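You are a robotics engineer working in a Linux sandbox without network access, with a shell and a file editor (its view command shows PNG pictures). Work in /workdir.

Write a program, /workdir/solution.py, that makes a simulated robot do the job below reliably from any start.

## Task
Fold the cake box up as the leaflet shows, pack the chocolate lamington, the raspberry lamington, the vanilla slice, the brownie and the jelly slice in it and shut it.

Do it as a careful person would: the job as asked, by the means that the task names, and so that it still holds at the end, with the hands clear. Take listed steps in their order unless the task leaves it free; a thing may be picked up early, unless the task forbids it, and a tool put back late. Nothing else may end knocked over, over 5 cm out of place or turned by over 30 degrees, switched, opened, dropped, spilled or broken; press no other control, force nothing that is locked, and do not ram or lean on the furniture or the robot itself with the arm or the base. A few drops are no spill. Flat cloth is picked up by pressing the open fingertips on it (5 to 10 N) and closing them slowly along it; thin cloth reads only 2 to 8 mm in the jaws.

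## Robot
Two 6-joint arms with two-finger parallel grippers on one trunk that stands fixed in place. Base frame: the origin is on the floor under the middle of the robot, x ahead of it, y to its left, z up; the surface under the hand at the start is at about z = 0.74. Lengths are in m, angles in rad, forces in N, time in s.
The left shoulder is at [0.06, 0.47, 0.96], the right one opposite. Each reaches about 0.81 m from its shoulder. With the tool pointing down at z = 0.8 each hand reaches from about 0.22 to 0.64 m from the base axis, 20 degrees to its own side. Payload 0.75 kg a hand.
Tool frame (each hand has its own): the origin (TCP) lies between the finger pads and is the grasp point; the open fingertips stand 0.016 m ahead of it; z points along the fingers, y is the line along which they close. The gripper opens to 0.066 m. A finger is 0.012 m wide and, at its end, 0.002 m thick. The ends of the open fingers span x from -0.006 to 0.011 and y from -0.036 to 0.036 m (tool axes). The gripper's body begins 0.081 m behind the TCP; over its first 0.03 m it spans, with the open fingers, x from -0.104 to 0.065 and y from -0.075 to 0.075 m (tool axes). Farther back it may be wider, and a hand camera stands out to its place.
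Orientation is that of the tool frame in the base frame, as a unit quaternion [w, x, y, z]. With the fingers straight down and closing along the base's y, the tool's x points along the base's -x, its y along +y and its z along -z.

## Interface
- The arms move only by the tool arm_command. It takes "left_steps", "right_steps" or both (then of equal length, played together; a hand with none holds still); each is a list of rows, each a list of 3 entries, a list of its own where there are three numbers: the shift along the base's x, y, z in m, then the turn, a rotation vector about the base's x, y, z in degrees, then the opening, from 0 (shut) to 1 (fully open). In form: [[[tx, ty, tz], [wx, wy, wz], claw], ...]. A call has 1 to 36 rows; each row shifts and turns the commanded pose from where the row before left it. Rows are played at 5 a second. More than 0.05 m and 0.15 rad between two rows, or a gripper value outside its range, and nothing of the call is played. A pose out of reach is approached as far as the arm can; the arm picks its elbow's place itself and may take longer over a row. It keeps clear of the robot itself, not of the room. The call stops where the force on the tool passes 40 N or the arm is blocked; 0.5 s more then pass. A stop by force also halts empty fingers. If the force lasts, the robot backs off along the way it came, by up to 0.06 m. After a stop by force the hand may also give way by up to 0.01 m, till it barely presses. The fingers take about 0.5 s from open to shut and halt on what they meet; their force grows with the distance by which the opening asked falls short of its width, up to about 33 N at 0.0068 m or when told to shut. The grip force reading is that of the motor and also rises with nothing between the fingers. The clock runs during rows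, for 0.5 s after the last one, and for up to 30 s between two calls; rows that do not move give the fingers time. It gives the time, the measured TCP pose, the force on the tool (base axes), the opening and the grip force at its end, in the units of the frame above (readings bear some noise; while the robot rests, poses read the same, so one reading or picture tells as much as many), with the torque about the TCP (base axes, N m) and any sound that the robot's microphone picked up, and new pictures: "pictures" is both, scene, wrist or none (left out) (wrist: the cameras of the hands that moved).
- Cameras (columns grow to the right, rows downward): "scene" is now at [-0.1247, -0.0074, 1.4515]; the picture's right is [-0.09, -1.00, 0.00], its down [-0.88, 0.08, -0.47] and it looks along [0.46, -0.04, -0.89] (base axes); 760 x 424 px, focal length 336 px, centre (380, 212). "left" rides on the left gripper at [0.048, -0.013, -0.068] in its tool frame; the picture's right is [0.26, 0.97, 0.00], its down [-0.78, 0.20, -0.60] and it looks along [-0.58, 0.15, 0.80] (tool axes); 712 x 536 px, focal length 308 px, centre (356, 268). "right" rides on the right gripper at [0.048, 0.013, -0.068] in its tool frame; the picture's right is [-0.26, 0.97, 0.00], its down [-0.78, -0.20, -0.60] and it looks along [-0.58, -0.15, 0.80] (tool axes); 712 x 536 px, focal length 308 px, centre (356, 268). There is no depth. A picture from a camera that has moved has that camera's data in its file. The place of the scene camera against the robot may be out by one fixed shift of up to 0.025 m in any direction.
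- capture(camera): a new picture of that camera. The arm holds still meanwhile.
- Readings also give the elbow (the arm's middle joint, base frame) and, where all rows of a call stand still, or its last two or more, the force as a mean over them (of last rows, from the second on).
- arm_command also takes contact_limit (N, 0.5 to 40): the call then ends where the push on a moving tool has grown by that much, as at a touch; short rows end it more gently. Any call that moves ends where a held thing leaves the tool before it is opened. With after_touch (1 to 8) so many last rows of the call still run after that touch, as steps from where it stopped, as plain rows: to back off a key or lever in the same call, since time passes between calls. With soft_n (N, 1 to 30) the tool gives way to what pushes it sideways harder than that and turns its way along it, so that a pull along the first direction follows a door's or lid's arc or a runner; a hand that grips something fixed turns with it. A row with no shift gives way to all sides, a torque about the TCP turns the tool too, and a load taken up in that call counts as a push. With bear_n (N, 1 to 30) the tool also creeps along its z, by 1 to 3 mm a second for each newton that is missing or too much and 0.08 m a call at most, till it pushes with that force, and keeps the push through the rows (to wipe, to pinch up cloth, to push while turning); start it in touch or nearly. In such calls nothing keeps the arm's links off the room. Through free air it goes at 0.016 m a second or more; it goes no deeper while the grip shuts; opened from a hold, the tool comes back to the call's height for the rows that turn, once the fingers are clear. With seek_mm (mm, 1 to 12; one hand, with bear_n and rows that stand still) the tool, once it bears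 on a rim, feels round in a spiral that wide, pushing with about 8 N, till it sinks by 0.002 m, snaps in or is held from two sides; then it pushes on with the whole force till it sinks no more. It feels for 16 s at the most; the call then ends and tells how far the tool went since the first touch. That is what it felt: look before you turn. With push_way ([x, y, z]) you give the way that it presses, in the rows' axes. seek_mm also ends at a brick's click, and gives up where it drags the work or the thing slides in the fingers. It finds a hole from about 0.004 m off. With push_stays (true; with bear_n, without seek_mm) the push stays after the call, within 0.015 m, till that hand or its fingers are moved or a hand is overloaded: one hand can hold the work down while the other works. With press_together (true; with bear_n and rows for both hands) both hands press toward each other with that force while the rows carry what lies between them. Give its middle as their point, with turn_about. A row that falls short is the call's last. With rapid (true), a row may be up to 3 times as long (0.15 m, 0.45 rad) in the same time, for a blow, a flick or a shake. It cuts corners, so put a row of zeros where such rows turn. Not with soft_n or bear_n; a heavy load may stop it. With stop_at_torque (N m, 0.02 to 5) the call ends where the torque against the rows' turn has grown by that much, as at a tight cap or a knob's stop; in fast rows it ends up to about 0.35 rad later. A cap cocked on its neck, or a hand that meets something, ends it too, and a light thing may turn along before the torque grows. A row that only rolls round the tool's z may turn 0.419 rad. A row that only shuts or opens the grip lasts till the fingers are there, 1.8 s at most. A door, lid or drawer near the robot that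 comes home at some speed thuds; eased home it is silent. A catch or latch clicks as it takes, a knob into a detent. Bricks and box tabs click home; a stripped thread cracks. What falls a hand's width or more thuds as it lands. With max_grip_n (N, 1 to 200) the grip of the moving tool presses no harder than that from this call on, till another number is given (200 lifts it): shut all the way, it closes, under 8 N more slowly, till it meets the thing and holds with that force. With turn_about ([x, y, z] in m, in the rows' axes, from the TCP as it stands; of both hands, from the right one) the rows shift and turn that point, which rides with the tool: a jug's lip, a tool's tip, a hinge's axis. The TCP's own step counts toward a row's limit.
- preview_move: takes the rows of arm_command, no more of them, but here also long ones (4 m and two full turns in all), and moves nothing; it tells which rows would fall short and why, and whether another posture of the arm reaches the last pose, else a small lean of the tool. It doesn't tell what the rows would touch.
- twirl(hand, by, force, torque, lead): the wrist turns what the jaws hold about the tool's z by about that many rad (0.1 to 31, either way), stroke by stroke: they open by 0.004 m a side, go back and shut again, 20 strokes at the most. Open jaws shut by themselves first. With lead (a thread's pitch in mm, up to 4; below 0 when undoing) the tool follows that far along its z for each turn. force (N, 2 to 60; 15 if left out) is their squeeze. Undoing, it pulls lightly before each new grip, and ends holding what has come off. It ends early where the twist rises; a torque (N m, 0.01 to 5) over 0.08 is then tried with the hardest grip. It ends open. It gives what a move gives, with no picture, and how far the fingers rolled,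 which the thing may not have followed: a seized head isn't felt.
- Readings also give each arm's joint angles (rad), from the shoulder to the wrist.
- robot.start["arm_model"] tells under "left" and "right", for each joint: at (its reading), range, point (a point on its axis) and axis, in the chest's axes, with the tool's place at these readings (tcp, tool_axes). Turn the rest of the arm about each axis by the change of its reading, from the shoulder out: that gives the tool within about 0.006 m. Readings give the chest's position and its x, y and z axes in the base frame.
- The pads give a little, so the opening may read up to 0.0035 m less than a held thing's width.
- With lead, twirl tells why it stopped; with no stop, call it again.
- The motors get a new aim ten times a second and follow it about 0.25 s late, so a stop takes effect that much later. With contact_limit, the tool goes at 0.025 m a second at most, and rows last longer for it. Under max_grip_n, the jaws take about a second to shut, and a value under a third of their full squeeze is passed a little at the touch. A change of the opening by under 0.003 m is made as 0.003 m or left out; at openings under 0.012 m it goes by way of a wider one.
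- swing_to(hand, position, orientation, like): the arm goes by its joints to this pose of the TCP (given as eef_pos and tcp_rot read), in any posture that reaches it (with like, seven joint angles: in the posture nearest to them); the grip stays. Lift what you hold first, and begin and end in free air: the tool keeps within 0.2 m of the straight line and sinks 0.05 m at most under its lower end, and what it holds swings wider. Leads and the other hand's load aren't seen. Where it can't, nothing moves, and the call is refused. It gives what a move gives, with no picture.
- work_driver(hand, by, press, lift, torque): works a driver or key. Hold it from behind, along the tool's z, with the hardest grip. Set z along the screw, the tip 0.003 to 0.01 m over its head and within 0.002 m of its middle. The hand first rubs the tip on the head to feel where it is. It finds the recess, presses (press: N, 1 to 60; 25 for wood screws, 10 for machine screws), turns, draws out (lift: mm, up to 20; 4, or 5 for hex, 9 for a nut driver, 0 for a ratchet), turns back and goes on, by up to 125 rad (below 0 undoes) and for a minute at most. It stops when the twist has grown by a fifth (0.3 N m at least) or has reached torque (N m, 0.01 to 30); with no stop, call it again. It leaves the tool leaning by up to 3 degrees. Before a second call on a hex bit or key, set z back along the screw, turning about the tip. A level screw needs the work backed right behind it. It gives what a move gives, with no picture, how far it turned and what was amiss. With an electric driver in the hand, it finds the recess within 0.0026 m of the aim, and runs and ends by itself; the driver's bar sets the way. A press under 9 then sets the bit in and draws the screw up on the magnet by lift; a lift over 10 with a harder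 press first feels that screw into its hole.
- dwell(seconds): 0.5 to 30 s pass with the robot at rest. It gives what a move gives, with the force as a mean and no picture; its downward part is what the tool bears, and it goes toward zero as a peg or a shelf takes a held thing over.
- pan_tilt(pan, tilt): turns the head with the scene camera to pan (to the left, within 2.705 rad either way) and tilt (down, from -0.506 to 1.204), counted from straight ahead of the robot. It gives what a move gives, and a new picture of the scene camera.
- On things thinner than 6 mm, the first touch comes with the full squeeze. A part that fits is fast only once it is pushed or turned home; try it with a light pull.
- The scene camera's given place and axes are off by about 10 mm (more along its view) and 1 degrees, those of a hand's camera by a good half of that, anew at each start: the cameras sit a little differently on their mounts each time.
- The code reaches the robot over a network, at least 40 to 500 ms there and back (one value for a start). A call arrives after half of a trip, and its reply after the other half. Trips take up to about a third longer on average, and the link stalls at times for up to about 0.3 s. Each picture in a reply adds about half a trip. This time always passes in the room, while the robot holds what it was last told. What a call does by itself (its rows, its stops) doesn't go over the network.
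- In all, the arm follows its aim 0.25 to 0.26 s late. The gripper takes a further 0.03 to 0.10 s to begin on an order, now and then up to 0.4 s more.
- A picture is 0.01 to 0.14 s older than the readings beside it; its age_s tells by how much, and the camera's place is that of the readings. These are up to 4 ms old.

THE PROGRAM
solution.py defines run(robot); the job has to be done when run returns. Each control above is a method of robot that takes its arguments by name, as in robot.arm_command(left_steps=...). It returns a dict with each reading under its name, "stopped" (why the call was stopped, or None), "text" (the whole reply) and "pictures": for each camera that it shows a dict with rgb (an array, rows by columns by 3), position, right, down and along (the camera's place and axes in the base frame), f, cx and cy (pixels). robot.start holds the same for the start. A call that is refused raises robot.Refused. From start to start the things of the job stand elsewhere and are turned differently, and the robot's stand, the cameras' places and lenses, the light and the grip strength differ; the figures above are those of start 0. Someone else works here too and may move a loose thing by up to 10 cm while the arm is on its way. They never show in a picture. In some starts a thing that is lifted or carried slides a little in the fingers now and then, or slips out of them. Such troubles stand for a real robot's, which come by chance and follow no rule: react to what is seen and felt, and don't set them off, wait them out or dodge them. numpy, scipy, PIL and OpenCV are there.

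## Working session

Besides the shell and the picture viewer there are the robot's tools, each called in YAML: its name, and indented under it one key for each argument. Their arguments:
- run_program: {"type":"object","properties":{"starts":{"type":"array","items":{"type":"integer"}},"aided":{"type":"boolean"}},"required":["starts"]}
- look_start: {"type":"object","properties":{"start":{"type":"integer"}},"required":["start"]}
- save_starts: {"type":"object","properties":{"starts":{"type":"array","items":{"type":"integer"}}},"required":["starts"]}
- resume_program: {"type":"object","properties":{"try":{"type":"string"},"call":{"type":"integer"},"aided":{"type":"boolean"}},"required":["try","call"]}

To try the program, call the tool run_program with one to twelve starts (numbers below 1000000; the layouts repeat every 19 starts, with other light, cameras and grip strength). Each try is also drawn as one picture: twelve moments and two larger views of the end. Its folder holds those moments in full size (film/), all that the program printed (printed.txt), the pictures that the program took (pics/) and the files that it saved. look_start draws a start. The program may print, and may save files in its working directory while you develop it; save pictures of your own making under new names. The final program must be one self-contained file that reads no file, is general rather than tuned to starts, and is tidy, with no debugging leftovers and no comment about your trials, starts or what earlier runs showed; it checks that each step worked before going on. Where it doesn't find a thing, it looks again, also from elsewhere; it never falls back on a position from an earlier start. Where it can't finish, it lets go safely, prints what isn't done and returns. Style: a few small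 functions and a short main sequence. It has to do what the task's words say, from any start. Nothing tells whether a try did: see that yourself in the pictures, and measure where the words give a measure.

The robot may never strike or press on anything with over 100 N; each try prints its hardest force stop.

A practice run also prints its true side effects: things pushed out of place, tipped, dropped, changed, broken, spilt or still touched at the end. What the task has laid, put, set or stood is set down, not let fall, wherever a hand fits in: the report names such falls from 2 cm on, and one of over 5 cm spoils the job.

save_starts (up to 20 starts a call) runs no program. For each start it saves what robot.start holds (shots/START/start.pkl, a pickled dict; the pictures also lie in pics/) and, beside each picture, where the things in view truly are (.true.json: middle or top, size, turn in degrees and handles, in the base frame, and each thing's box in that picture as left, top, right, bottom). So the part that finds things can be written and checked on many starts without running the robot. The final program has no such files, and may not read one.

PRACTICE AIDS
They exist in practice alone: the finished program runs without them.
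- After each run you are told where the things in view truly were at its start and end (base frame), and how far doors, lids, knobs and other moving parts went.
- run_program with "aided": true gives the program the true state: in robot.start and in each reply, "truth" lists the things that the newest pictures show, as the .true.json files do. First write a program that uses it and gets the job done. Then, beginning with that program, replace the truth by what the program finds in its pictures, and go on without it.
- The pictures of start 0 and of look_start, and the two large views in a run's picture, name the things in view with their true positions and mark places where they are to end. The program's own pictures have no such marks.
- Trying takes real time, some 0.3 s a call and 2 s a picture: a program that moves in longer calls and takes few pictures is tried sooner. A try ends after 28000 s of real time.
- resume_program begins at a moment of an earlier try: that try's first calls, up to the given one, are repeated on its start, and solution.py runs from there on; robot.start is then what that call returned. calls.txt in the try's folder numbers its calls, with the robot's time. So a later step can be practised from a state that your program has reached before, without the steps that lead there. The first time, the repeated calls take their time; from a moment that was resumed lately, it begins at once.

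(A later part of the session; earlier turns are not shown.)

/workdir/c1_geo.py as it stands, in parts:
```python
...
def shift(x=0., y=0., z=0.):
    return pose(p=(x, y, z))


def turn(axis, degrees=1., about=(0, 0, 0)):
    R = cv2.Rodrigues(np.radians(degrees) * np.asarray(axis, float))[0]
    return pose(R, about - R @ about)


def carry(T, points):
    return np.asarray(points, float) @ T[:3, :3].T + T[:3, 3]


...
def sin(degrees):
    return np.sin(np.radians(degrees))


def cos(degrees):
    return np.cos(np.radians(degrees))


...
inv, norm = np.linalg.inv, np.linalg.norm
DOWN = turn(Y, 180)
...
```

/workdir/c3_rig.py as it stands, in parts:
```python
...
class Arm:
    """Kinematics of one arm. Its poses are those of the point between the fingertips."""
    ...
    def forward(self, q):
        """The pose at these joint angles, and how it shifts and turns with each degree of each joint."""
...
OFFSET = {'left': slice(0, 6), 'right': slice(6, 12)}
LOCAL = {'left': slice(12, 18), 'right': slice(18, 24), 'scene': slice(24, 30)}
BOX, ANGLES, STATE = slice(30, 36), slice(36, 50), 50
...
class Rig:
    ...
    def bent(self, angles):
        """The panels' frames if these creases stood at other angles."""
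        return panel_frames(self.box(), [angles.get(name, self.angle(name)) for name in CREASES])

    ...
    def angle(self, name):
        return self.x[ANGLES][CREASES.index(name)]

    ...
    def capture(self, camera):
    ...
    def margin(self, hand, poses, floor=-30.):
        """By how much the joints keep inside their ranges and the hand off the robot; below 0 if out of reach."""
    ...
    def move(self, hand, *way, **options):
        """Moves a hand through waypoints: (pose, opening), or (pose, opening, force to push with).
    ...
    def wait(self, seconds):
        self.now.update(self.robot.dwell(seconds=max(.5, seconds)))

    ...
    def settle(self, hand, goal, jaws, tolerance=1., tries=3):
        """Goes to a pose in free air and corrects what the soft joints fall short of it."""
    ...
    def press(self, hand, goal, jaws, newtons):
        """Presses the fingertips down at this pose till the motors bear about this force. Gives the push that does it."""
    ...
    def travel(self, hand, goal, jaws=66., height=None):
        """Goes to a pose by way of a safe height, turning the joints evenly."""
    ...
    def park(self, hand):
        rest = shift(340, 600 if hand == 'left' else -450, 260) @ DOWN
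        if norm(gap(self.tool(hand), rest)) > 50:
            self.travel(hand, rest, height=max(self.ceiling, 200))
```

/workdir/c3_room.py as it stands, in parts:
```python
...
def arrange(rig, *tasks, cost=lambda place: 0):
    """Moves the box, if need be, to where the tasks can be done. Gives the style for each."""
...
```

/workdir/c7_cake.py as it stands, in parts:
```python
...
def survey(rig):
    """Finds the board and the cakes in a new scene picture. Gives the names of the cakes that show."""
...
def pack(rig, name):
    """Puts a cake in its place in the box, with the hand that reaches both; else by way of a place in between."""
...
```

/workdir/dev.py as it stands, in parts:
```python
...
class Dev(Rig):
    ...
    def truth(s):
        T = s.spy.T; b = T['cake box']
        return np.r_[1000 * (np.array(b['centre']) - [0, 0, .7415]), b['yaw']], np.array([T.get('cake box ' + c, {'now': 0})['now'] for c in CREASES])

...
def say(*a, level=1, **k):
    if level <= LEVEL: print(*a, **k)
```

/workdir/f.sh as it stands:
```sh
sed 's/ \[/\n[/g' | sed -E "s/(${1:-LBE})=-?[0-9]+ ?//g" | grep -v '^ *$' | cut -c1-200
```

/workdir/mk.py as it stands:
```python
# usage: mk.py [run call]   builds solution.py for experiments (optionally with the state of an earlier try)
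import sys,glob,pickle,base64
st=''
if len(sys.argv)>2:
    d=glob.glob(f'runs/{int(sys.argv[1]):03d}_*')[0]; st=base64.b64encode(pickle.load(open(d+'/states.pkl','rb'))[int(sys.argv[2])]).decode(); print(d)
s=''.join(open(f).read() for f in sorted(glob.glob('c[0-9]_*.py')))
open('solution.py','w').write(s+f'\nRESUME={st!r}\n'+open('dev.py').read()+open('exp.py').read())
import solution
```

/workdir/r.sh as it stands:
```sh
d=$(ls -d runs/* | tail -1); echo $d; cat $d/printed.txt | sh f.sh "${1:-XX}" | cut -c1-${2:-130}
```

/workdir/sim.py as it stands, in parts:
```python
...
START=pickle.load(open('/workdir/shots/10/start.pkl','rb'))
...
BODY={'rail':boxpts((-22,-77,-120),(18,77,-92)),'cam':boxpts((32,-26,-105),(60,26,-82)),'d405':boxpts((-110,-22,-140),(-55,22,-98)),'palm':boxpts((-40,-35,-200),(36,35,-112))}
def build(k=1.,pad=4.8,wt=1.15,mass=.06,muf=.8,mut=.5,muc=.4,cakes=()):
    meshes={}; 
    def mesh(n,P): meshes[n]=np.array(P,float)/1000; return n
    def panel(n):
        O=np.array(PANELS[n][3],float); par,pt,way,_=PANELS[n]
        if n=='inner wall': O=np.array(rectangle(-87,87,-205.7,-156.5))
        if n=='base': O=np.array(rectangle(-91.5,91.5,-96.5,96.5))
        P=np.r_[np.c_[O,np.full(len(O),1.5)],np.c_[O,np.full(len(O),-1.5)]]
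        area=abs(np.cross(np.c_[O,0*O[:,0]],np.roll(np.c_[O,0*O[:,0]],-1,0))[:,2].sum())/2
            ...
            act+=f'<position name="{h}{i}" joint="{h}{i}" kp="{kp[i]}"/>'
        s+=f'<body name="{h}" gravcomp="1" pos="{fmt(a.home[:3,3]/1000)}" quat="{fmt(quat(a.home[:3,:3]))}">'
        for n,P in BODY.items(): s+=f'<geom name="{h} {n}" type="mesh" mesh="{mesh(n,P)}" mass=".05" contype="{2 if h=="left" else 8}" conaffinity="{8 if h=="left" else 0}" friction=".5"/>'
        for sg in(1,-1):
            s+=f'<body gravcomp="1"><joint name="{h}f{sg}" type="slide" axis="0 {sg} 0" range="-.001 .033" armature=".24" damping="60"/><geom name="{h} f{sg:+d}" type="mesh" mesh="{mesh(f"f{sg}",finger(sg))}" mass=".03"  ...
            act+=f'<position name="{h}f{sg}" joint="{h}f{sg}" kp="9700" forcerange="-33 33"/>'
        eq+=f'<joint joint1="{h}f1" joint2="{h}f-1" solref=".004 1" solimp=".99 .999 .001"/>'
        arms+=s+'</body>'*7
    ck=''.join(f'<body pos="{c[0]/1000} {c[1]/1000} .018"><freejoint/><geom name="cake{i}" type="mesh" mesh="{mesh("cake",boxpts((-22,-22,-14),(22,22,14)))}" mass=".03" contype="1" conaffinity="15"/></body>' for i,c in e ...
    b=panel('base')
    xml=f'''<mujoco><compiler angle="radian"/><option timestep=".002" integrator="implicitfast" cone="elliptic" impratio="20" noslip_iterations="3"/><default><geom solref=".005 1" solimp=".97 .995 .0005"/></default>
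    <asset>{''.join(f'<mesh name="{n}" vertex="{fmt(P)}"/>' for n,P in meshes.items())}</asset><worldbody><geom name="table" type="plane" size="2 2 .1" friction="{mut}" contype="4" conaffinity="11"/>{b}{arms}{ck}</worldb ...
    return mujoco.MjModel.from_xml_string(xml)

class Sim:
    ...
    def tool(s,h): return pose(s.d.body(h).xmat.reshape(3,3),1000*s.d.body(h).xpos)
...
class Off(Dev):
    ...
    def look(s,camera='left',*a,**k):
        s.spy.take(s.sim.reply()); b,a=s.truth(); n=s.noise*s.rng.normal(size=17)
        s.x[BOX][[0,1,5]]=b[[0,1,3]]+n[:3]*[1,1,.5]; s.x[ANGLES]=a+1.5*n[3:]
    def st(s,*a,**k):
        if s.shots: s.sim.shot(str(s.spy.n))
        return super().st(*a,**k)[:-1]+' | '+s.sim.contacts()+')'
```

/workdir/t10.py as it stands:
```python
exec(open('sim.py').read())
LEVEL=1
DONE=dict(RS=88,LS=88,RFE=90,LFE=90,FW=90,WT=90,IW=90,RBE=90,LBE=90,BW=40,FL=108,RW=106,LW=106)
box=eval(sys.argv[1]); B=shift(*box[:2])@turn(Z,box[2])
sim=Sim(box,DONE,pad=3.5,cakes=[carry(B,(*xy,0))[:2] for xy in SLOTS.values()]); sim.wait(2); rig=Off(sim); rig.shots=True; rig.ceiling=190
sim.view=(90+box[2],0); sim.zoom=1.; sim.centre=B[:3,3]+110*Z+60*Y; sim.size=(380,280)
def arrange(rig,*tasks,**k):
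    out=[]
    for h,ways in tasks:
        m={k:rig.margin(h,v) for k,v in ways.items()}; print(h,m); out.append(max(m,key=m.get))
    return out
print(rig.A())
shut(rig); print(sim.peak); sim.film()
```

View /workdir/a.png

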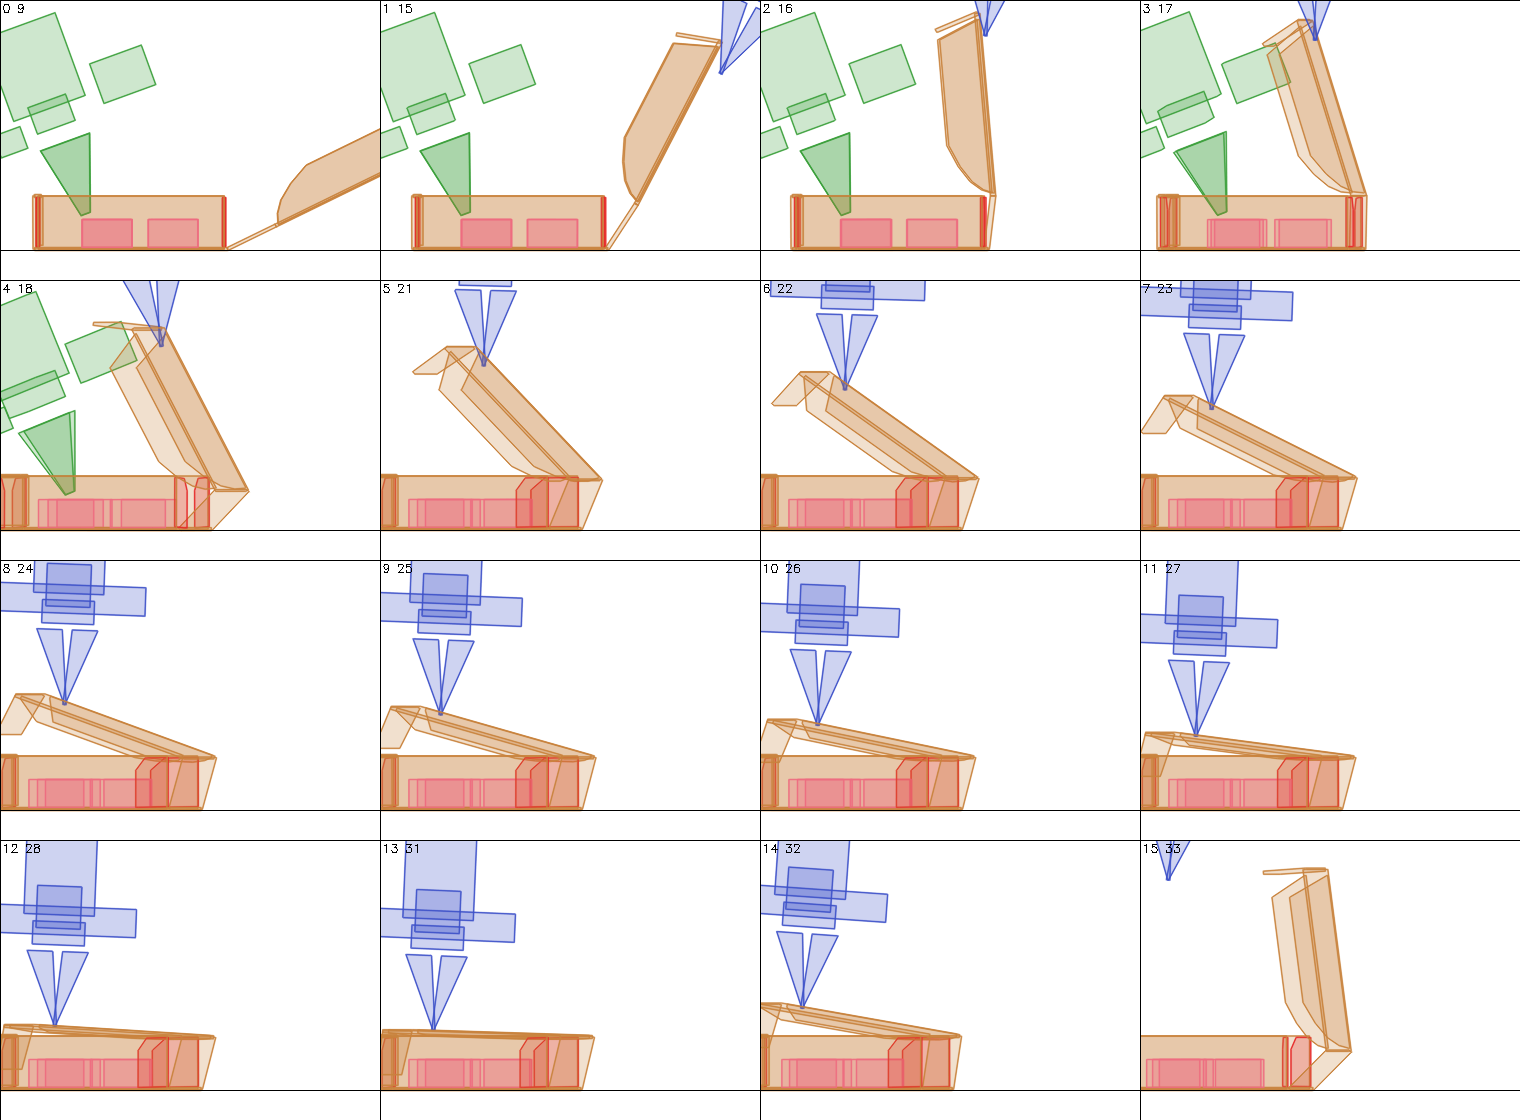

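```bash
cd /workdir && cp c8_shut.py old/c8_two_hands.py && cat > c8_shut.py <<'E'


# ---------------------------------------------------------------- shutting the lid

def behind_lid(rig, wall, lid, depth, off=0.):
    """Waypoint at which both fingers lie on the lid's back, so far from its end, with the two creases at these angles."""
    slope = wall + lid
    corner = carry(inv(rig.box()) @ rig.bent({'back wall': wall, 'lid': lid})['lid'], (0, 333, -1.5))
    lean = np.interp(slope, (30, 100), (35, 10))
    down = max(slope, 71 - lean)
    tip = corner + depth * np.array([0, -cos(down), -sin(down)]) + off * np.array([0, sin(down), -cos(down)])
    return rig.box() @ shift(*tip) @ turn(X, -lean) @ shift(y=4.8 * sin(down)) @ turn(Z, -90) @ DOWN, 50


def shutting(rig):
    """The lid's way. The fingers slide toward the hinge as they push, so that their friction holds the box down."""
    return [(rig.angle('back wall'), 0, 14), (55, 2, 22), (86, 10, 42), (90, 35, 58), (90, 60, 62), (90, 78, 62)]


def shut(rig):
    way = shutting(rig)
    say(rig.margin('left', [behind_lid(rig, *a)[0] for a in way]))
    rig.travel('left', *behind_lid(rig, *way[0], 45))
    rig.look('left')
    way = shutting(rig)
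    rig.settle('left', *behind_lid(rig, *way[0], 12), 2)
    for a, b in zip(way, way[1:]):
        rig.move('left', *[behind_lid(rig, *angles) for angles in np.linspace(a, b, 5)], mm=12)
        say(rig.st('left'), end='')
    for lid in (82, 86, 90):
        rig.move('left', behind_lid(rig, 90, lid, 60))
        say(rig.st('left'), end='')
    rig.press('left', *behind_lid(rig, 90, 90, 60), 16)
    say(rig.st('left'), end='')
    rig.move('left', (shift(z=15) @ rig.tool('left'), 50))
    say(rig.st('left'), end='')
    rig.move('left', (shift(z=120) @ rig.tool('left'), 50))
    say(rig.st('left'), end='')


def nearness(rig):
    """A cost for places of the box: how far its farthest slot is beyond the right hand's easy reach."""
    shoulder = rig.arms['right'].shoulder
    return lambda place: max(0, max(norm((carry(place, (*xy, 0)) - shoulder)[:2]) for xy in SLOTS.values()) - 665) / 5
E
sed -i 's/mesh("cake",boxpts((-22,-22,-14),(22,22,14)))}" mass=".03"/mesh("cake",boxpts((-19,-24,-14),(19,24,14)))}" mass="{mcake}"/; s/muc=.4,cakes=()/muc=.4,cakes=(),mcake=.03/' sim.py
sed -i 's/SLOTS.values()\]); sim.wait/SLOTS.values()],mcake=float(sys.argv[2])); sim.wait/; s/FL=108,RW=106,LW=106/FL=100,RW=98,LW=98/' t10.py
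python3 t10.py '(380,130,0)' .03 | sh f.sh 'RS|LS|RFE|LFE|FW|WT|IW|RBE|LBE';python3 t10.py '(380,130,0)' .012 | sh f.sh 'RS|LS|RFE|LFE|FW|WT|IW|RBE|LBE'
```

```text
  CLICK
BW=32 FL=100 RW=98 LW=98
36.91131725176765
[3](1,224,178 w50 g0 F3,1,-6 b-0,-0,-0 y0 BW=54 LID=5 FL=100 RW=98 LW=98 | Lf-1/LID:1)
[4](4,96,194 w50 g0 F-11,9,1 b-0,-0,-0 y0 BW=84 LID=12 FL=100 RW=98 LW=98 | Lf-1/LID:1)
[5](4,34,158 w50 g0 F-10,10,3 b-0,-0,-0 y0 BW=91 LID=32 FL=100 RW=98 LW=98 | WT/LFE:1 Lf-1/LID:2)
[6](4,-4,118 w50 g0 F-9,10,5 b-0,-0,-0 y0 BW=91 LID=59 FL=100 RW=98 LW=98 | WT/LFE:1 Lf-1/LID:2)
[7](3,-18,82 w50 g0 F-8,10,5 b-0,-0,-0 y0 BW=91 LID=77 FL=100 RW=98 LW=98 | WT/LFE:1 Lf-1/LID:2)
[8](3,-20,73 w50 g0 F-9,11,6 b-0,-0,-0 y0 BW=91 LID=81 FL=100 RW=98 LW=98 | BW/RBE:2 RBE/RW:1 WT/LFE:1 BW/LBE:2 LBE/LW:1 Lf+1/LID:1 Lf-1/LID:1)
[9](4,-21,65 w50 g0 F-6,8,7 b-0,-1,-0 y0 BW=91 LID=85 FL=100 RW=98 LW=98 | WT/RFE:1 BW/RBE:8 RBE/RW:6 WT/LFE:1 BW/LBE:4 LBE/LW:5 Lf-1/LID:2)
[10](4,-22,58 w50 g0 F-1,3,9 b-0,-1,-0 y0 BW=91 LID=89 FL=100 RW=94 LW=94 | BW/RBE:14 RBE/RW:14 BW/LBE:14 LBE/LW:14 IW/FL:2 Lf-1/LID:4)
[14](2,-24,51 w50 g1 F3,-3,15 b-2,1,-0 y0 BW=91 LID=92 FL=99 RW=89 LW=89 | base/RBE:5 base/LBE:3 base/FL:10 BW/RBE:29 RBE/RW:24 BW/LBE:23 LBE/LW:22 IW/FL:2 Lf+1/LID:9 Lf-1/LID:9)
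[15](1,-24,68 w50 g0 F-0,0,-4 b-3,3,-0 y0 BW=91 LID=84 FL=99 RW=89 LW=89 | BW/RBE:3 RBE/RW:2 BW/LBE:2 LBE/LW:2 Lf-1/LID:1)
[16](3,-23,190 w50 g0 F2,-1,-5 b-3,3,-0 y0 BW=82 LID=50 FL=99 RW=89 LW=89 | WT/RFE:1 RBE/RW:1 WT/LFE:1 LBE/LW:1){}
  CLICK
BW=32 FL=100 RW=98 LW=98
36.910843455059265
[3](1,223,178 w50 g0 F3,1,-7 b1,-10,-0 y0 BW=52 LID=5 FL=100 RW=98 LW=98 | )
[4](2,94,193 w50 g0 F-11,8,-0 b5,-130,1 y1 BW=55 LID=5 FL=100 RW=98 LW=98 | WT/RFE:1 WT/LFE:1)
[5](3,34,156 w50 g0 F-10,10,2 b5,-242,-0 y0 BW=36 FL=102 RW=98 LW=98 | WT/RFE:1 WT/LFE:1 Lf+1/FL:1)
[6](3,-0,115 w50 g0 F-10,11,3 b5,-305,-0 y0 BW=24 LID=-2 FL=104 RW=98 LW=98 | WT/RFE:1 WT/LFE:1 Lf-1/FL:1)
[7](3,-16,80 w50 g0 F-9,11,4 b4,-337,-0 y0 BW=18 LID=-4 FL=103 RW=98 LW=98 | WT/RFE:1 WT/LFE:1 Lf-1/FL:1)
[8](3,-20,72 w50 g0 F-9,11,4 b5,-344,-0 y0 BW=17 LID=-4 FL=103 RW=98 LW=98 | WT/RFE:1 WT/LFE:1)
[9](3,-21,63 w50 g0 F-8,9,5 b5,-349,3 y0 BW=17 LID=-4 FL=103 RW=98 LW=98 | WT/RFE:1 WT/LFE:1 Lf-1/FL:1)
[10](3,-23,56 w50 g0 F-1,3,6 b4,-353,5 y0 BW=17 LID=-4 FL=103 RW=98 LW=98 | WT/RFE:1 WT/LFE:1 Lf-1/FL:1)
[16](-18,9,9 w50 g0 F0,0,6 b4,-356,-0 y-0 BW=19 LID=-3 FL=102 RW=98 LW=98 | WT/RFE:1 WT/LFE:1)
[17](-18,9,25 w50 g0 F4,-4,-6 b4,-356,-0 y-0 BW=23 LID=-3 FL=102 RW=98 LW=98 | WT/RFE:1 WT/LFE:1)
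[18](-18,8,146 w50 g0 F1,-1,-5 b4,-356,-0 y-0 BW=26 LID=-3 FL=102 RW=98 LW=98 | WT/LFE:1){}
```

```bash
cd /workdir && cat > exp.py <<'E'

LEVEL = 1
def say(*a, level=1, **k):
    if level <= LEVEL: print(*a, **k)

def cakes(rig):
    b = rig.truth()[0]; B = inv(shift(*b[:3]) @ turn(Z, b[3]))
    for n in SLOTS:
        t = rig.spy.T.get(n)
        if t: print('\n   ', n[:5], carry(B, 1000 * (np.array(t['centre']) - [0, 0, .74])), round(t['yaw'] - b[3]), 'est err', rig.places[n][:2, 3] - 1000 * np.array(t['centre'][:2]), end='')
    print()

def trial(rig):
    rig.places, rig.ceiling = {}, 190.
    rig.park('left'); rig.park('right')
    rig.views = [rig.look('scene')]
    print(survey(rig)); cakes(rig)
    arrange(rig, ('left', {0: [behind_lid(rig, *a)[0] for a in shutting(rig)]}), cost=nearness(rig))
    rig.park('left')
    for x in (-40, 60):
        rig.travel('right', rig.box() @ shift(x, -170, 110) @ turn(Z, 75) @ turn(Y, -10) @ DOWN, height=110)
        rig.look('right'); print('right', rig.score, rig.x[OFFSET['right']], rig.x[LOCAL['right']])
    for name in SLOTS:
        pack(rig, name)
    rig.park('right'); rig.park('left'); survey(rig); cakes(rig)
E
python3 mk.py 50 384
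```

```text
runs/050_start10
```

resume_program:
  try: "050_start10"
  call: 384
  aided: true

```text
start 10: the program ran to its end; ended at 1453 s after 253 calls; force stops 0; side effects: none; picture: runs/051_start10/film.png
truly, at the start (base frame, m): cake box middle [0.409, 0.338, 0.741], turned 4.0 degrees; chocolate lamington middle [0.464, -0.157, 0.764], turned 58.0 degrees; cake box inside top [0.409, 0.34, 0.743], turned 4.0 degrees; raspberry lamington middle [0.505, -0.091, 0.764], turned 58.0 degrees; vanilla slice middle [0.392, -0.112, 0.763], turned 58.0 degrees; brownie middle [0.432, -0.047, 0.762], turned 58.0 degrees; jelly slice middle [0.327, -0.046, 0.763], turned 58.0 degrees; cake box front wall middle [0.418, 0.215, 0.741], turned to -0.0 degrees (shut 90.0, open 0.0); cake box wall top middle [0.42, 0.185, 0.741], turned to -0.0 degrees (shut 90.0, open 0.0); cake box left front ear middle [0.3, 0.207, 0.741], turned to -0.0 degrees (shut 90.0, open 0.0); cake box inner wall middle [0.423, 0.156, 0.741], turned to -0.0 degrees (shut 90.0, open 0.0); cake box left side middle [0.291, 0.329, 0.741], turned to 0.0 degrees (shut 90.0, open 0.0); cake box right front ear middle [0.536, 0.225, 0.741], turned to -0.0 degrees (shut 90.0, open 0.0); cake box right side middle [0.526, 0.347, 0.741], turned to 0.0 degrees (shut 90.0, open 0.0); cake board middle [0.412, -0.08, 0.745], turned 58.0 degrees; cake box back wall middle [0.399, 0.461, 0.741], turned to -0.0 degrees (shut 90.0, open 0.0)
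truly, at the end (base frame, m): cake box middle [0.282, 0.187, 0.741], turned 1.0 degrees; chocolate lamington middle [0.249, 0.227, 0.757], turned 90.0 degrees; cake box inside top [0.282, 0.188, 0.743], turned 1.0 degrees; raspberry lamington middle [0.315, 0.228, 0.757], turned 91.0 degrees; vanilla slice middle [0.282, 0.155, 0.756], turned 1.0 degrees; brownie middle [0.33, 0.161, 0.754], turned 1.0 degrees; jelly slice middle [0.229, 0.162, 0.756], turned 1.0 degrees; cake box lid flap middle [0.279, 0.494, 0.843], turned to 98.2 degrees (shut 90.0, open 0.0); cake box right lid wing middle [0.366, 0.416, 0.813], turned to 90.7 degrees (shut 90.0, open 0.0); cake box lid middle [0.28, 0.419, 0.792], turned to -1.4 degrees (shut 90.0, open 0.0); cake box left lid wing middle [0.196, 0.414, 0.813], turned to 100.2 degrees (shut 90.0, open 0.0); cake box back wall middle [0.281, 0.308, 0.751], turned to 21.4 degrees (shut 90.0, open 0.0); cake box right back ear middle [0.344, 0.284, 0.769], turned to 82.8 degrees (shut 90.0, open 0.0); cake box left back ear middle [0.219, 0.282, 0.768], turned to 85.0 degrees (shut 90.0, open 0.0)
truly, parts that move: cake box front wall turns from 90 (shut) to 0 (open) degrees: -0 at the start, -0 to 89.6 on the way, 89.6 at the end; cake box wall top turns from 90 (shut) to 0 (open) degrees: -0 at the start, -0 to 78.5 on the way, 78.5 at the end; cake box left front ear turns from 90 (shut) to 0 (open) degrees: -0 at the start, -0 to 89.6 on the way, 89.6 at the end; cake box inner wall turns from 90 (shut) to 0 (open) degrees: -0 at the start, -0 to 100.6 on the way, 100.6 at the end; cake box left side turns from 90 (shut) to 0 (open) degrees: 0 at the start, 0 to 91.2 on the way, 90.5 at the end; cake box right front ear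 turns from 90 (shut) to 0 (open) degrees: -0 at the start, -0 to 89.6 on the way, 89.6 at the end; cake box right side turns from 90 (shut) to 0 (open) degrees: 0 at the start, 0 to 89.6 on the way, 88.5 at the end; cake box back wall turns from 90 (shut) to 0 (open) degrees: -0 at the start, -0 to 27.8 on the way, 21.4 at the end
155,-4,210 w0 g0 F-3,20,4 b-2,-0,-1 y0 RS=90 LS=90 RFE=90 LFE=90 RBE=83 LBE=85 FW=90 WT=78 IW=101 BW=21 FL=98 RW=91 LW=100)  [553] the left wrist leant on something, up to 11 N
  [554] the left wrist leant on something, up to 11 N

pack brownie left (270, 24) 0 5.0 [335.3 162.8   3. ] spot [ 2.7 -1.7  0.   0.   0.   0.8]spot [ 0.  -0.3  0.   0.   0.   0.4] [575](143,-271,29 w0 g10 F4,-5,11 b-2,1,-1 y1 RS=90 LS=90 RFE=90 LFE=90 RBE=83 LBE=85 FW=90 WT=78 IW=101 BW=21 FL=98 RW=91 LW=100)  [577] left OOR: row 8 (row 8: joint 2 at its end (1 is at the shoulder); short by 0.008 m and 0.0 rad)
  [578] left OOR: row 5 (row 5: the arm is stretched; short by 0.011 m and 0.0 rad)

pack brownie left (270, 24) 0 5.0 [335.2 162.8   3. ] spot [ 1.1 -0.9  0.   0.   0.   0.6]spot [-0.6  0.6  0.   0.   0.  -0.1] [596](149,-247,24 w32 g7 F-2,4,2 b-2,1,-1 y0 RS=90 LS=90 RFE=90 LFE=90 RBE=83 LBE=85 FW=90 WT=78 IW=101 BW=21 FL=98 RW=91 LW=100) [599](48,-28,100 w30 g5 F4,-4,-2 b-2,1,-1 y0 RS=90 LS=90 RFE=90 LFE=90 RBE=83 LBE=85 FW=90 WT=78 IW=101 BW=21 FL=98 RW=91 LW=100) [601](50,-26,77 w30 g4 F1,-0,2 b-2,1,-1 y0 RS=90 LS=90 RFE=90 LFE=90 RBE=83 LBE=85 FW=90 WT=78 IW=101 BW=21 FL=98 RW=91 LW=100) [602](50,-26,26 w30 g5 F1,-1,2 b-2,1,-1 y0 RS=90 LS=90 RFE=90 LFE=90 RBE=83 LBE=85 FW=90 WT=78 IW=101 BW=21 FL=98 RW=91 LW=100) [603](50,-26,16 w30 g5 F1,-1,2 b-2,1,-1 y0 RS=90 LS=90 RFE=90 LFE=90 RBE=83 LBE=85 FW=90 WT=78 IW=101 BW=21 FL=98 RW=91 LW=100)
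pack jelly slice left (0, -12) 0 3.4 [231.2 162.    3. ] spot [ 3.4 -2.3  0.   0.   0.  -0.8]spot [ 0.1 -0.2  0.   0.   0.   0.2] [622](38,-249,20 w49 g4 F-5,9,2 b-1,1,-1 y0 RS=88 LS=90 RFE=90 LFE=90 RBE=83 LBE=85 FW=90 WT=78 IW=101 BW=21 FL=98 RW=91 LW=100) [625](-54,-25,91 w48 g2 F4,-6,-3 b-1,1,-1 y0 RS=88 LS=90 RFE=90 LFE=90 RBE=83 LBE=85 FW=90 WT=78 IW=101 BW=21 FL=98 RW=91 LW=100) [628](-52,-28,73 w48 g2 F-2,3,-1 b-1,1,-1 y0 RS=88 LS=90 RFE=90 LFE=90 RBE=83 LBE=85 FW=90 WT=78 IW=101 BW=21 FL=98 RW=91 LW=100) [631](-52,-25,23 w48 g2 F3,-5,-4 b-1,1,-1 y0 RS=88 LS=90 RFE=90 LFE=90 RBE=83 LBE=85 FW=90 WT=78 IW=101 BW=21 FL=98 RW=91 LW=100) [633](-53,-24,12 w48 g3 F-3,4,3 b-1,1,-1 y0 RS=88 LS=90 RFE=90 LFE=90 RBE=83 LBE=85 FW=90 WT=78 IW=101 BW=21 FL=98 RW=91 LW=100)
    choco [-32.3  40.6  17.5] 89 est err [ -6.7 174.1]
    raspb [33.7 40.4 17.5] 90 est err [4.3 2.5]
    vanil [ -0.6 -32.   16.5] 0 est err [2.1 0.9]
    brown [ 47.5 -26.8  14.5] 0 est err [7.  1.6]
    jelly [-53.4 -24.1  16.5] 0 est err [1.1 0.2]
real 346 calls 637
```

```bash
cd /workdir && sh r.sh 'RS|LS|RFE|LFE|FW|WT|IW|RBE|LBE|BW|FL|RW|LW' 170
```

```text
runs/051_start10
01:50:07
['chocolate lamington', 'raspberry lamington', 'vanilla slice', 'brownie', 'jelly slice']
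    choco
[ 119.4 -461.9   24.5] 66 est err
[-10.7  -3.5]
    raspb
[ 150.9 -390.8   24.5] 66 est err
[-11.2  -5. ]
    vanil
[  41.9 -427.3   23.5] 66 est err
[-7.4 -4. ]
    brown
[  72.4 -357.4   22.5] 66 est err
[-6.4 -4.6]
    jelly
[ -31.7 -371.    23.5] 66 est err
[-6.5 -3.8]
arrange
[280. 180.] 0
[0] 10
shove 
[395](-17,-134,35 w2 g33 F1,0,3 b-108,-141,1 y10 )[ 1.   3.  -0.   0.  -0.   0.3] 
right 0.9778586687517236
[-1.3 -1.1  0.7  3.8  0.7  2.7]
[-0.1 -0.2  0.2  0.1  0.1 -0.1]
right 0.9781247468869653
[-1.4 -0.9  0.3  3.9  1.1  2.4]
[ 0.1 -0.3  0.3 -0.   0.1 -0.1]
pack chocolate lamington right (270, 0) 0 6.0
[349.4  -4.2  10. ] spot
[10.3  2.7  0.   0.   0.   0.4]spot
[0.  0.4 0.  0.  0.  0.1]
[417](175,-348,21 w39 g7 F0,0,3 b-2,0,-1 y-0 )
[420](62,-195,90 w37 g4 F-5,-7,0 b-2,0,-1 y-0 )
[423](64,-191,81 w37 g4 F-5,-9,1 b-2,0,-1 y-0 )
[426](63,-192,30 w37 g5 F-2,-3,-1 b-2,0,-1 y-0 )
[428](64,-192,21 w37 g4 F-1,-1,1 b-2,0,-1 y-0 )
pack chocolate lamington left (0, 0) 0 5.7
[249.5 228.1   3. ] spot
[ 1.4 -3.2  0.  -0.   0.  -1.2]spot
[ 0.2 -0.6  0.  -0.   0.  -0.2]
[447](66,-198,22 w39 g5 F-5,8,1 b-2,0,-1 y-0 )
[450](-31,39,97 w38 g4 F3,-4,-2 b-2,1,-1 y0 )
[453](-35,40,73 w38 g3 F-1,1,0 b-2,1,-1 y0 )
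[456](-34,39,24 w38 g3 F-1,0,-2 b-2,1,-1 y0 )
[457](-33,40,15 w38 g3 F1,-1,2 b-2,1,-1 y0 )
pack raspberry lamington right (270, 0) 0 6.0
[349.4  -4.2  10. ] spot
[10.8  4.2  0.   0.   0.  -1.1]spot
[-0.6  0.7  0.   0.   0.   0.1]
[476](218,-279,21 w39 g5 F2,2,2 b-2,1,-1 y0 )
[479](62,-192,93 w38 g4 F7,10,-1 b-2,0,-1 y0 )
[482](61,-190,81 w38 g4 F-6,-9,-0 b-2,0,-1 y0 )
[485](61,-190,31 w38 g3 F2,2,-1 b-2,0,-1 y0 )
[487](61,-192,20 w38 g3 F-4,-9,2 b-2,0,-1 y0 )
pack raspberry lamington left (270, 0) 0 6.0
[315.5 229.    3. ] spot
[-2.7 -2.7 -0.  -0.   0.   0.4]spot
[ 0.8 -0.9  0.   0.  -0.  -0. ]
[506](60,-195,18 w40 g2 F4,-6,1 b-2,0,-1 y0 )
[509](29,43,88 w40 g2 F4,-4,-2 b-2,0,-1 y0 )
[512](33,44,71 w40 g2 F-0,-1,3 b-2,0,-1 y0 )
[513](32,44,21 w40 g2 F1,-1,3 b-2,0,-1 y0 )
[515](34,43,11 w40 g2 F-3,3,2 b-2,0,-1 y0 )
pack vanilla slice right (90, 30) 0 4.8
[283.4 163.    3. ] spot
[4.7 5.1 0.  0.  0.  1.3]spot
[-2.9  2.   0.   0.   0.  -0.3]
[531](99,-297,21 w32 g7 F-4,-3,3 b-2,0,-1 y0 )
[534](-2,-26,71 w31 g4 F-4,-11,1 b-2,-0,-1 y0 )
[537](-1,-23,74 w31 g4 F-0,-1,-2 b-2,-0,-1 y0 )
[540](0,-23,22 w31 g4 F3,7,-5 b-2,-0,-1 y0 )
[541](-0,-23,15 w31 g4 F-1,-2,2 b-2,-0,-1 y0 )
pack brownie left (270, 24) 0 5.0
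[335.5 163.9   3. ]  
[544] right OOR: row 4 (row 4: the arm is stretched; short by 0.003 m and 0.0 rad)
[545] left OOR: row 19 (row 19: the arm would meet the other arm; short by 0.026 m and 0.035 rad)
[545] the left wrist leant on something, up to 13 N
[546] left OOR: row 1 (row 1: the arm would meet the other arm; short by 0.015 m and 0.017 rad)
[546] the left wrist leant on something, up to 13 N
spot
[10.1  5.3  0.   0.   0.   0.7] 
[548] left OOR: row 1 (row 1: the arm would meet the other arm; short by 0.014 m and 0.017 rad)
[548] the left wrist leant on something, up to 13 N
spot
[-0.1  0.2  0.   0.   0.   0.2] 
[550] left OOR: row 1 (row 1: the arm would meet the other arm; short by 0.015 m and 0.017 rad)
[550] the left wrist leant on something, up to 12 N
[551] left OOR: row 1 (row 1: the arm would meet the other arm; short by 0.014 m and 0.017 rad)
[551] the left wrist leant on something, up to 11 N
[552] the left wrist leant on something, up to 11 N
[552](155,-4,210 w0 g0 F-3,20,4 b-2,-0,-1 y0 ) 
[553] the left wrist leant on something, up to 11 N
[554] the left wrist leant on something, up to 11 N
pack brownie left (270, 24) 0 5.0
[335.3 162.8   3. ] spot
[ 2.7 -1.7  0.   0.   0.   0.8]spot
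[ 0.  -0.3  0.   0.   0.   0.4]
[575](143,-271,29 w0 g10 F4,-5,11 b-2,1,-1 y1 ) 
[577] left OOR: row 8 (row 8: joint 2 at its end (1 is at the shoulder); short by 0.008 m and 0.0 rad)
[578] left OOR: row 5 (row 5: the arm is stretched; short by 0.011 m and 0.0 rad)
pack brownie left (270, 24) 0 5.0
[335.2 162.8   3. ] spot
[ 1.1 -0.9  0.   0.   0.   0.6]spot
[-0.6  0.6  0.   0.   0.  -0.1]
[596](149,-247,24 w32 g7 F-2,4,2 b-2,1,-1 y0 )
[599](48,-28,100 w30 g5 F4,-4,-2 b-2,1,-1 y0 )
[601](50,-26,77 w30 g4 F1,-0,2 b-2,1,-1 y0 )
[602](50,-26,26 w30 g5 F1,-1,2 b-2,1,-1 y0 )
[603](50,-26,16 w30 g5 F1,-1,2 b-2,1,-1 y0 )
pack jelly slice left (0, -12) 0 3.4
[231.2 162.    3. ] spot
[ 3.4 -2.3  0.   0.   0.  -0.8]spot
[ 0.1 -0.2  0.   0.   0.   0.2]
[622](38,-249,20 w49 g4 F-5,9,2 b-1,1,-1 y0 )
[625](-54,-25,91 w48 g2 F4,-6,-3 b-1,1,-1 y0 )
[628](-52,-28,73 w48 g2 F-2,3,-1 b-1,1,-1 y0 )
[631](-52,-25,23 w48 g2 F3,-5,-4 b-1,1,-1 y0 )
[633](-53,-24,12 w48 g3 F-3,4,3 b-1,1,-1 y0 )
    choco
[-32.3  40.6  17.5] 89 est err
[ -6.7 174.1]
    raspb
[33.7 40.4 17.5] 90 est err
[4.3 2.5]
    vanil
[ -0.6 -32.   16.5] 0 est err
[2.1 0.9]
    brown
[ 47.5 -26.8  14.5] 0 est err
[7.  1.6]
    jelly
[-53.4 -24.1  16.5] 0 est err
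[1.1 0.2]
real 346 calls 637
```

View /workdir/runs/051_start10/film.png

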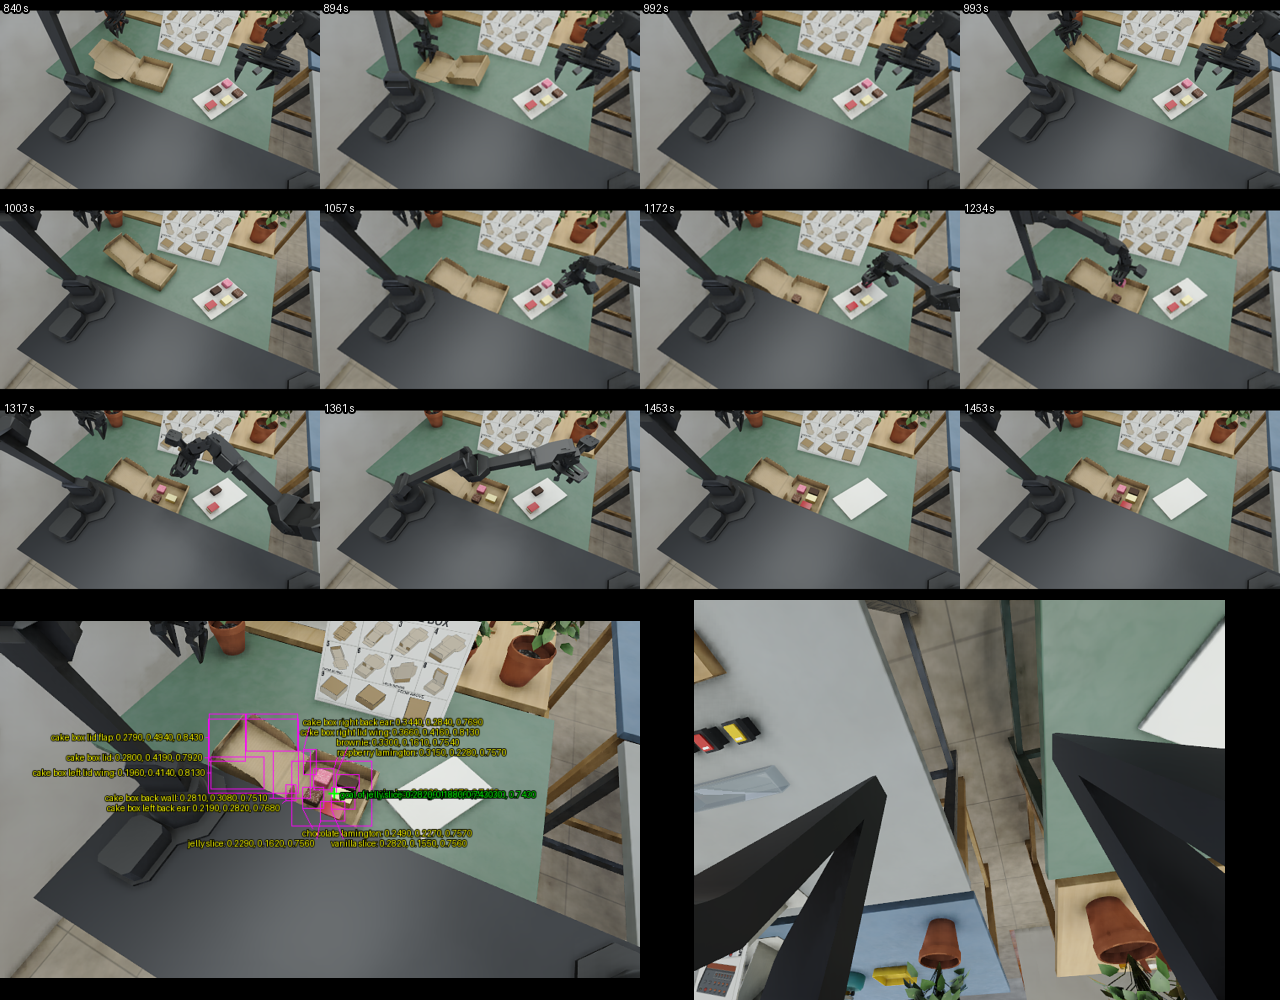

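```bash
cd /workdir && python3 - <<'E'
s=open('exp.py').read()
s=s[:s.index('def trial')]+'''def trial(rig):
    way = shutting(rig)
    rig.travel('left', *behind_lid(rig, *way[0], 45))
    rig.look('left')
    way = shutting(rig)
    rig.settle('left', *behind_lid(rig, *way[0], 12), 2)
    for a, b in zip(way, way[1:]):
        for part in np.linspace(a, b, 6).reshape(2, 3, 3):
            rig.move('left', *[behind_lid(rig, *angles) for angles in part], mm=12)
            say(rig.st('left'), end='')
            if abs(rig.truth()[0][1] - rig.x[BOX][1]) > 30: return
    rig.capture('scene')
    for lid in (82, 86, 90):
        rig.move('left', behind_lid(rig, 90, lid, 60))
        say(rig.st('left'), end='')
    rig.press('left', *behind_lid(rig, 90, 90, 60), 16)
    say(rig.st('left'), end='')
    rig.capture('scene')
    rig.move('left', (shift(z=15) @ rig.tool('left'), 50))
    say(rig.st('left'), end='')
    rig.move('left', (shift(z=120) @ rig.tool('left'), 50))
    say(rig.st('left'), end='')
    rig.capture('left'); rig.wait(20); say(rig.st('left'), end='')
'''
open('exp.py','w').write(s)
E
python3 mk.py 51 637
```

```text
runs/051_start10
```

resume_program:
  try: "051_start10"
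  call: 637
  aided: true

```text
start 10: the program ran to its end; ended at 1477 s after 11 calls; force stops 0; side effects: slice box lid is still touched; picture: runs/052_start10/film.png
truly, at the start (base frame, m): cake box middle [0.409, 0.338, 0.741], turned 4.0 degrees; chocolate lamington middle [0.464, -0.157, 0.764], turned 58.0 degrees; cake box inside top [0.409, 0.34, 0.743], turned 4.0 degrees; raspberry lamington middle [0.505, -0.091, 0.764], turned 58.0 degrees; vanilla slice middle [0.392, -0.112, 0.763], turned 58.0 degrees; brownie middle [0.432, -0.047, 0.762], turned 58.0 degrees; jelly slice middle [0.327, -0.046, 0.763], turned 58.0 degrees; cake box front wall middle [0.418, 0.215, 0.741], turned to -0.0 degrees (shut 90.0, open 0.0); cake box wall top middle [0.42, 0.185, 0.741], turned to -0.0 degrees (shut 90.0, open 0.0); cake box left front ear middle [0.3, 0.207, 0.741], turned to -0.0 degrees (shut 90.0, open 0.0); cake box inner wall middle [0.423, 0.156, 0.741], turned to -0.0 degrees (shut 90.0, open 0.0); cake box left side middle [0.291, 0.329, 0.741], turned to 0.0 degrees (shut 90.0, open 0.0); cake box right front ear middle [0.536, 0.225, 0.741], turned to -0.0 degrees (shut 90.0, open 0.0); cake box right side middle [0.526, 0.347, 0.741], turned to 0.0 degrees (shut 90.0, open 0.0); cake board middle [0.412, -0.08, 0.745], turned 58.0 degrees; cake box back wall middle [0.399, 0.461, 0.741], turned to -0.0 degrees (shut 90.0, open 0.0)
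truly, at the end (base frame, m): cake box middle [0.283, 0.151, 0.741], turned 1.0 degrees; chocolate lamington middle [0.25, 0.192, 0.757], turned 90.0 degrees; cake box inside top [0.283, 0.153, 0.743], turned 1.0 degrees; raspberry lamington middle [0.316, 0.194, 0.757], turned 91.0 degrees; vanilla slice middle [0.283, 0.121, 0.756], turned 2.0 degrees; brownie middle [0.331, 0.126, 0.754], turned 2.0 degrees; jelly slice middle [0.23, 0.127, 0.756], turned 1.0 degrees; cake box lid middle [0.282, 0.219, 0.881], turned to 18.0 degrees (shut 90.0, open 0.0); cake box lid flap middle [0.283, 0.17, 0.958], turned to 98.2 degrees (shut 90.0, open 0.0); cake box left lid wing middle [0.199, 0.197, 0.878], turned to 100.2 degrees (shut 90.0, open 0.0); cake box back wall middle [0.281, 0.248, 0.768], turned to 90.5 degrees (shut 90.0, open 0.0); cake box right side middle [0.375, 0.153, 0.768], turned to 88.5 degrees (shut 90.0, open 0.0); cake box wall top middle [0.284, 0.058, 0.795], turned to 78.5 degrees (shut 90.0, open 0.0); cake box front wall middle [0.285, 0.055, 0.768], turned to 89.6 degrees (shut 90.0, open 0.0); cake board middle [0.412, -0.08, 0.745], turned 58.0 degrees; leaflet middle [0.722, 0.198, 0.873], turned -86.0 degrees
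truly, parts that move: cake box front wall turns from 90 (shut) to 0 (open) degrees: -0 at the start, -0 to 89.6 on the way, 89.6 at the end; cake box wall top turns from 90 (shut) to 0 (open) degrees: -0 at the start, -0 to 78.5 on the way, 78.5 at the end; cake box left front ear turns from 90 (shut) to 0 (open) degrees: -0 at the start, -0 to -0 on the way, -0 at the end; cake box inner wall turns from 90 (shut) to 0 (open) degrees: -0 at the start, -0 to -0 on the way, -0 at the end; cake box left side turns from 90 (shut) to 0 (open) degrees: 0 at the start, 0 to 90.5 on the way, 90.1 at the end; cake box right front ear turns from 90 (shut) to 0 (open) degrees: -0 at the start, -0 to -0 on the way, -0 at the end; cake box right side turns from 90 (shut) to 0 (open) degrees: 0 at the start, 0 to 89.6 on the way, 88.5 at the end; cake box back wall turns from 90 (shut) to 0 (open) degrees: -0 at the start, -0 to 90.5 on the way, 90.5 at the end
02:02:07
 [643](0,281,125 w50 g0 F3,2,-1 b-2,-4,-1 y-0 RS=88 LS=90 RFE=90 LFE=90 RBE=84 LBE=86 FW=90 WT=78 IW=101 BW=37 FL=98 RW=91 LW=100) [644](-0,223,177 w50 g0 F1,1,-3 b-1,-6,-1 y1 RS=88 LS=90 RFE=90 LFE=90 RBE=86 LBE=88 FW=90 WT=78 IW=101 BW=54 LID=4 FL=98 RW=91 LW=100) [645](-1,172,193 w50 g0 F-1,1,-2 b-1,-6,-1 y1 RS=88 LS=90 RFE=90 LFE=90 RBE=88 LBE=88 FW=90 WT=78 IW=101 BW=67 LID=6 FL=98 RW=91 LW=100) [646](-1,96,190 w50 g0 F-3,3,-1 b-1,-6,-1 y1 RS=88 LS=90 RFE=90 LFE=90 RBE=89 LBE=89 FW=90 WT=78 IW=101 BW=86 LID=9 FL=98 RW=91 LW=100) [647](-1,70,178 w50 g0 F-3,3,1 b-1,-6,-1 y1 RS=88 LS=90 RFE=90 LFE=90 RBE=90 LBE=90 FW=90 WT=78 IW=101 BW=90 LID=12 FL=98 RW=91 LW=100) [648](1,37,152 w50 g0 F-4,5,1 b-1,-35,-1 y1 RS=88 LS=90 RFE=90 LFE=90 RBE=90 LBE=90 FW=90 WT=78 IW=101 BW=90 LID=18 FL=98 RW=91 LW=100)real 29 calls 648
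```

```bash
cd /workdir && sh r.sh 'RS|LS|RFE|LFE|FW|WT|IW' 170
```

```text
runs/052_start10
02:02:07
[643](0,281,125 w50 g0 F3,2,-1 b-2,-4,-1 y-0 RBE=84 LBE=86 BW=37 FL=98 RW=91 LW=100)
[644](-0,223,177 w50 g0 F1,1,-3 b-1,-6,-1 y1 RBE=86 LBE=88 BW=54 LID=4 FL=98 RW=91 LW=100)
[645](-1,172,193 w50 g0 F-1,1,-2 b-1,-6,-1 y1 RBE=88 LBE=88 BW=67 LID=6 FL=98 RW=91 LW=100)
[646](-1,96,190 w50 g0 F-3,3,-1 b-1,-6,-1 y1 RBE=89 LBE=89 BW=86 LID=9 FL=98 RW=91 LW=100)
[647](-1,70,178 w50 g0 F-3,3,1 b-1,-6,-1 y1 RBE=90 LBE=90 BW=90 LID=12 FL=98 RW=91 LW=100)
[648](1,37,152 w50 g0 F-4,5,1 b-1,-35,-1 y1 RBE=90 LBE=90 BW=90 LID=18 FL=98 RW=91 LW=100)real 29 calls 648
```

```bash
cd /workdir && python3 - <<'E'
exec(open('sim.py').read())
a=Arm(START,'left')
for e in (2,5,8,11,15,20,25,30,40):
    T=a.forward(np.array([0,40,e,0,60,0.]))[0]; T2=a.forward(np.array([0,40,e,0,20,0.]))[0]
    print(e,[round(norm(carry(t,(-4,0,-L))-a.shoulder),1) for L in (216,) for t in (T,T2)])
print(carry(inv(a.home),a.points))
E
```

```text
2 [np.float64(603.6), np.float64(603.5)]
5 [np.float64(604.6), np.float64(604.6)]
8 [np.float64(605.3), np.float64(605.3)]
11 [np.float64(605.5), np.float64(605.5)]
15 [np.float64(605.2), np.float64(605.2)]
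20 [np.float64(603.8), np.float64(603.7)]
25 [np.float64(601.2), np.float64(601.1)]
30 [np.float64(597.5), np.float64(597.4)]
40 [np.float64(586.6), np.float64(586.5)]
[[ 323.6  217.9  118.1]
 [ 324.2  218.2   70.1]
 [ 245.8  165.8 -220.9]
 [  79.2   55.3 -217.4]
 [  -4.1    0.  -215.7]
 [  -4.     0.  -111. ]]
```

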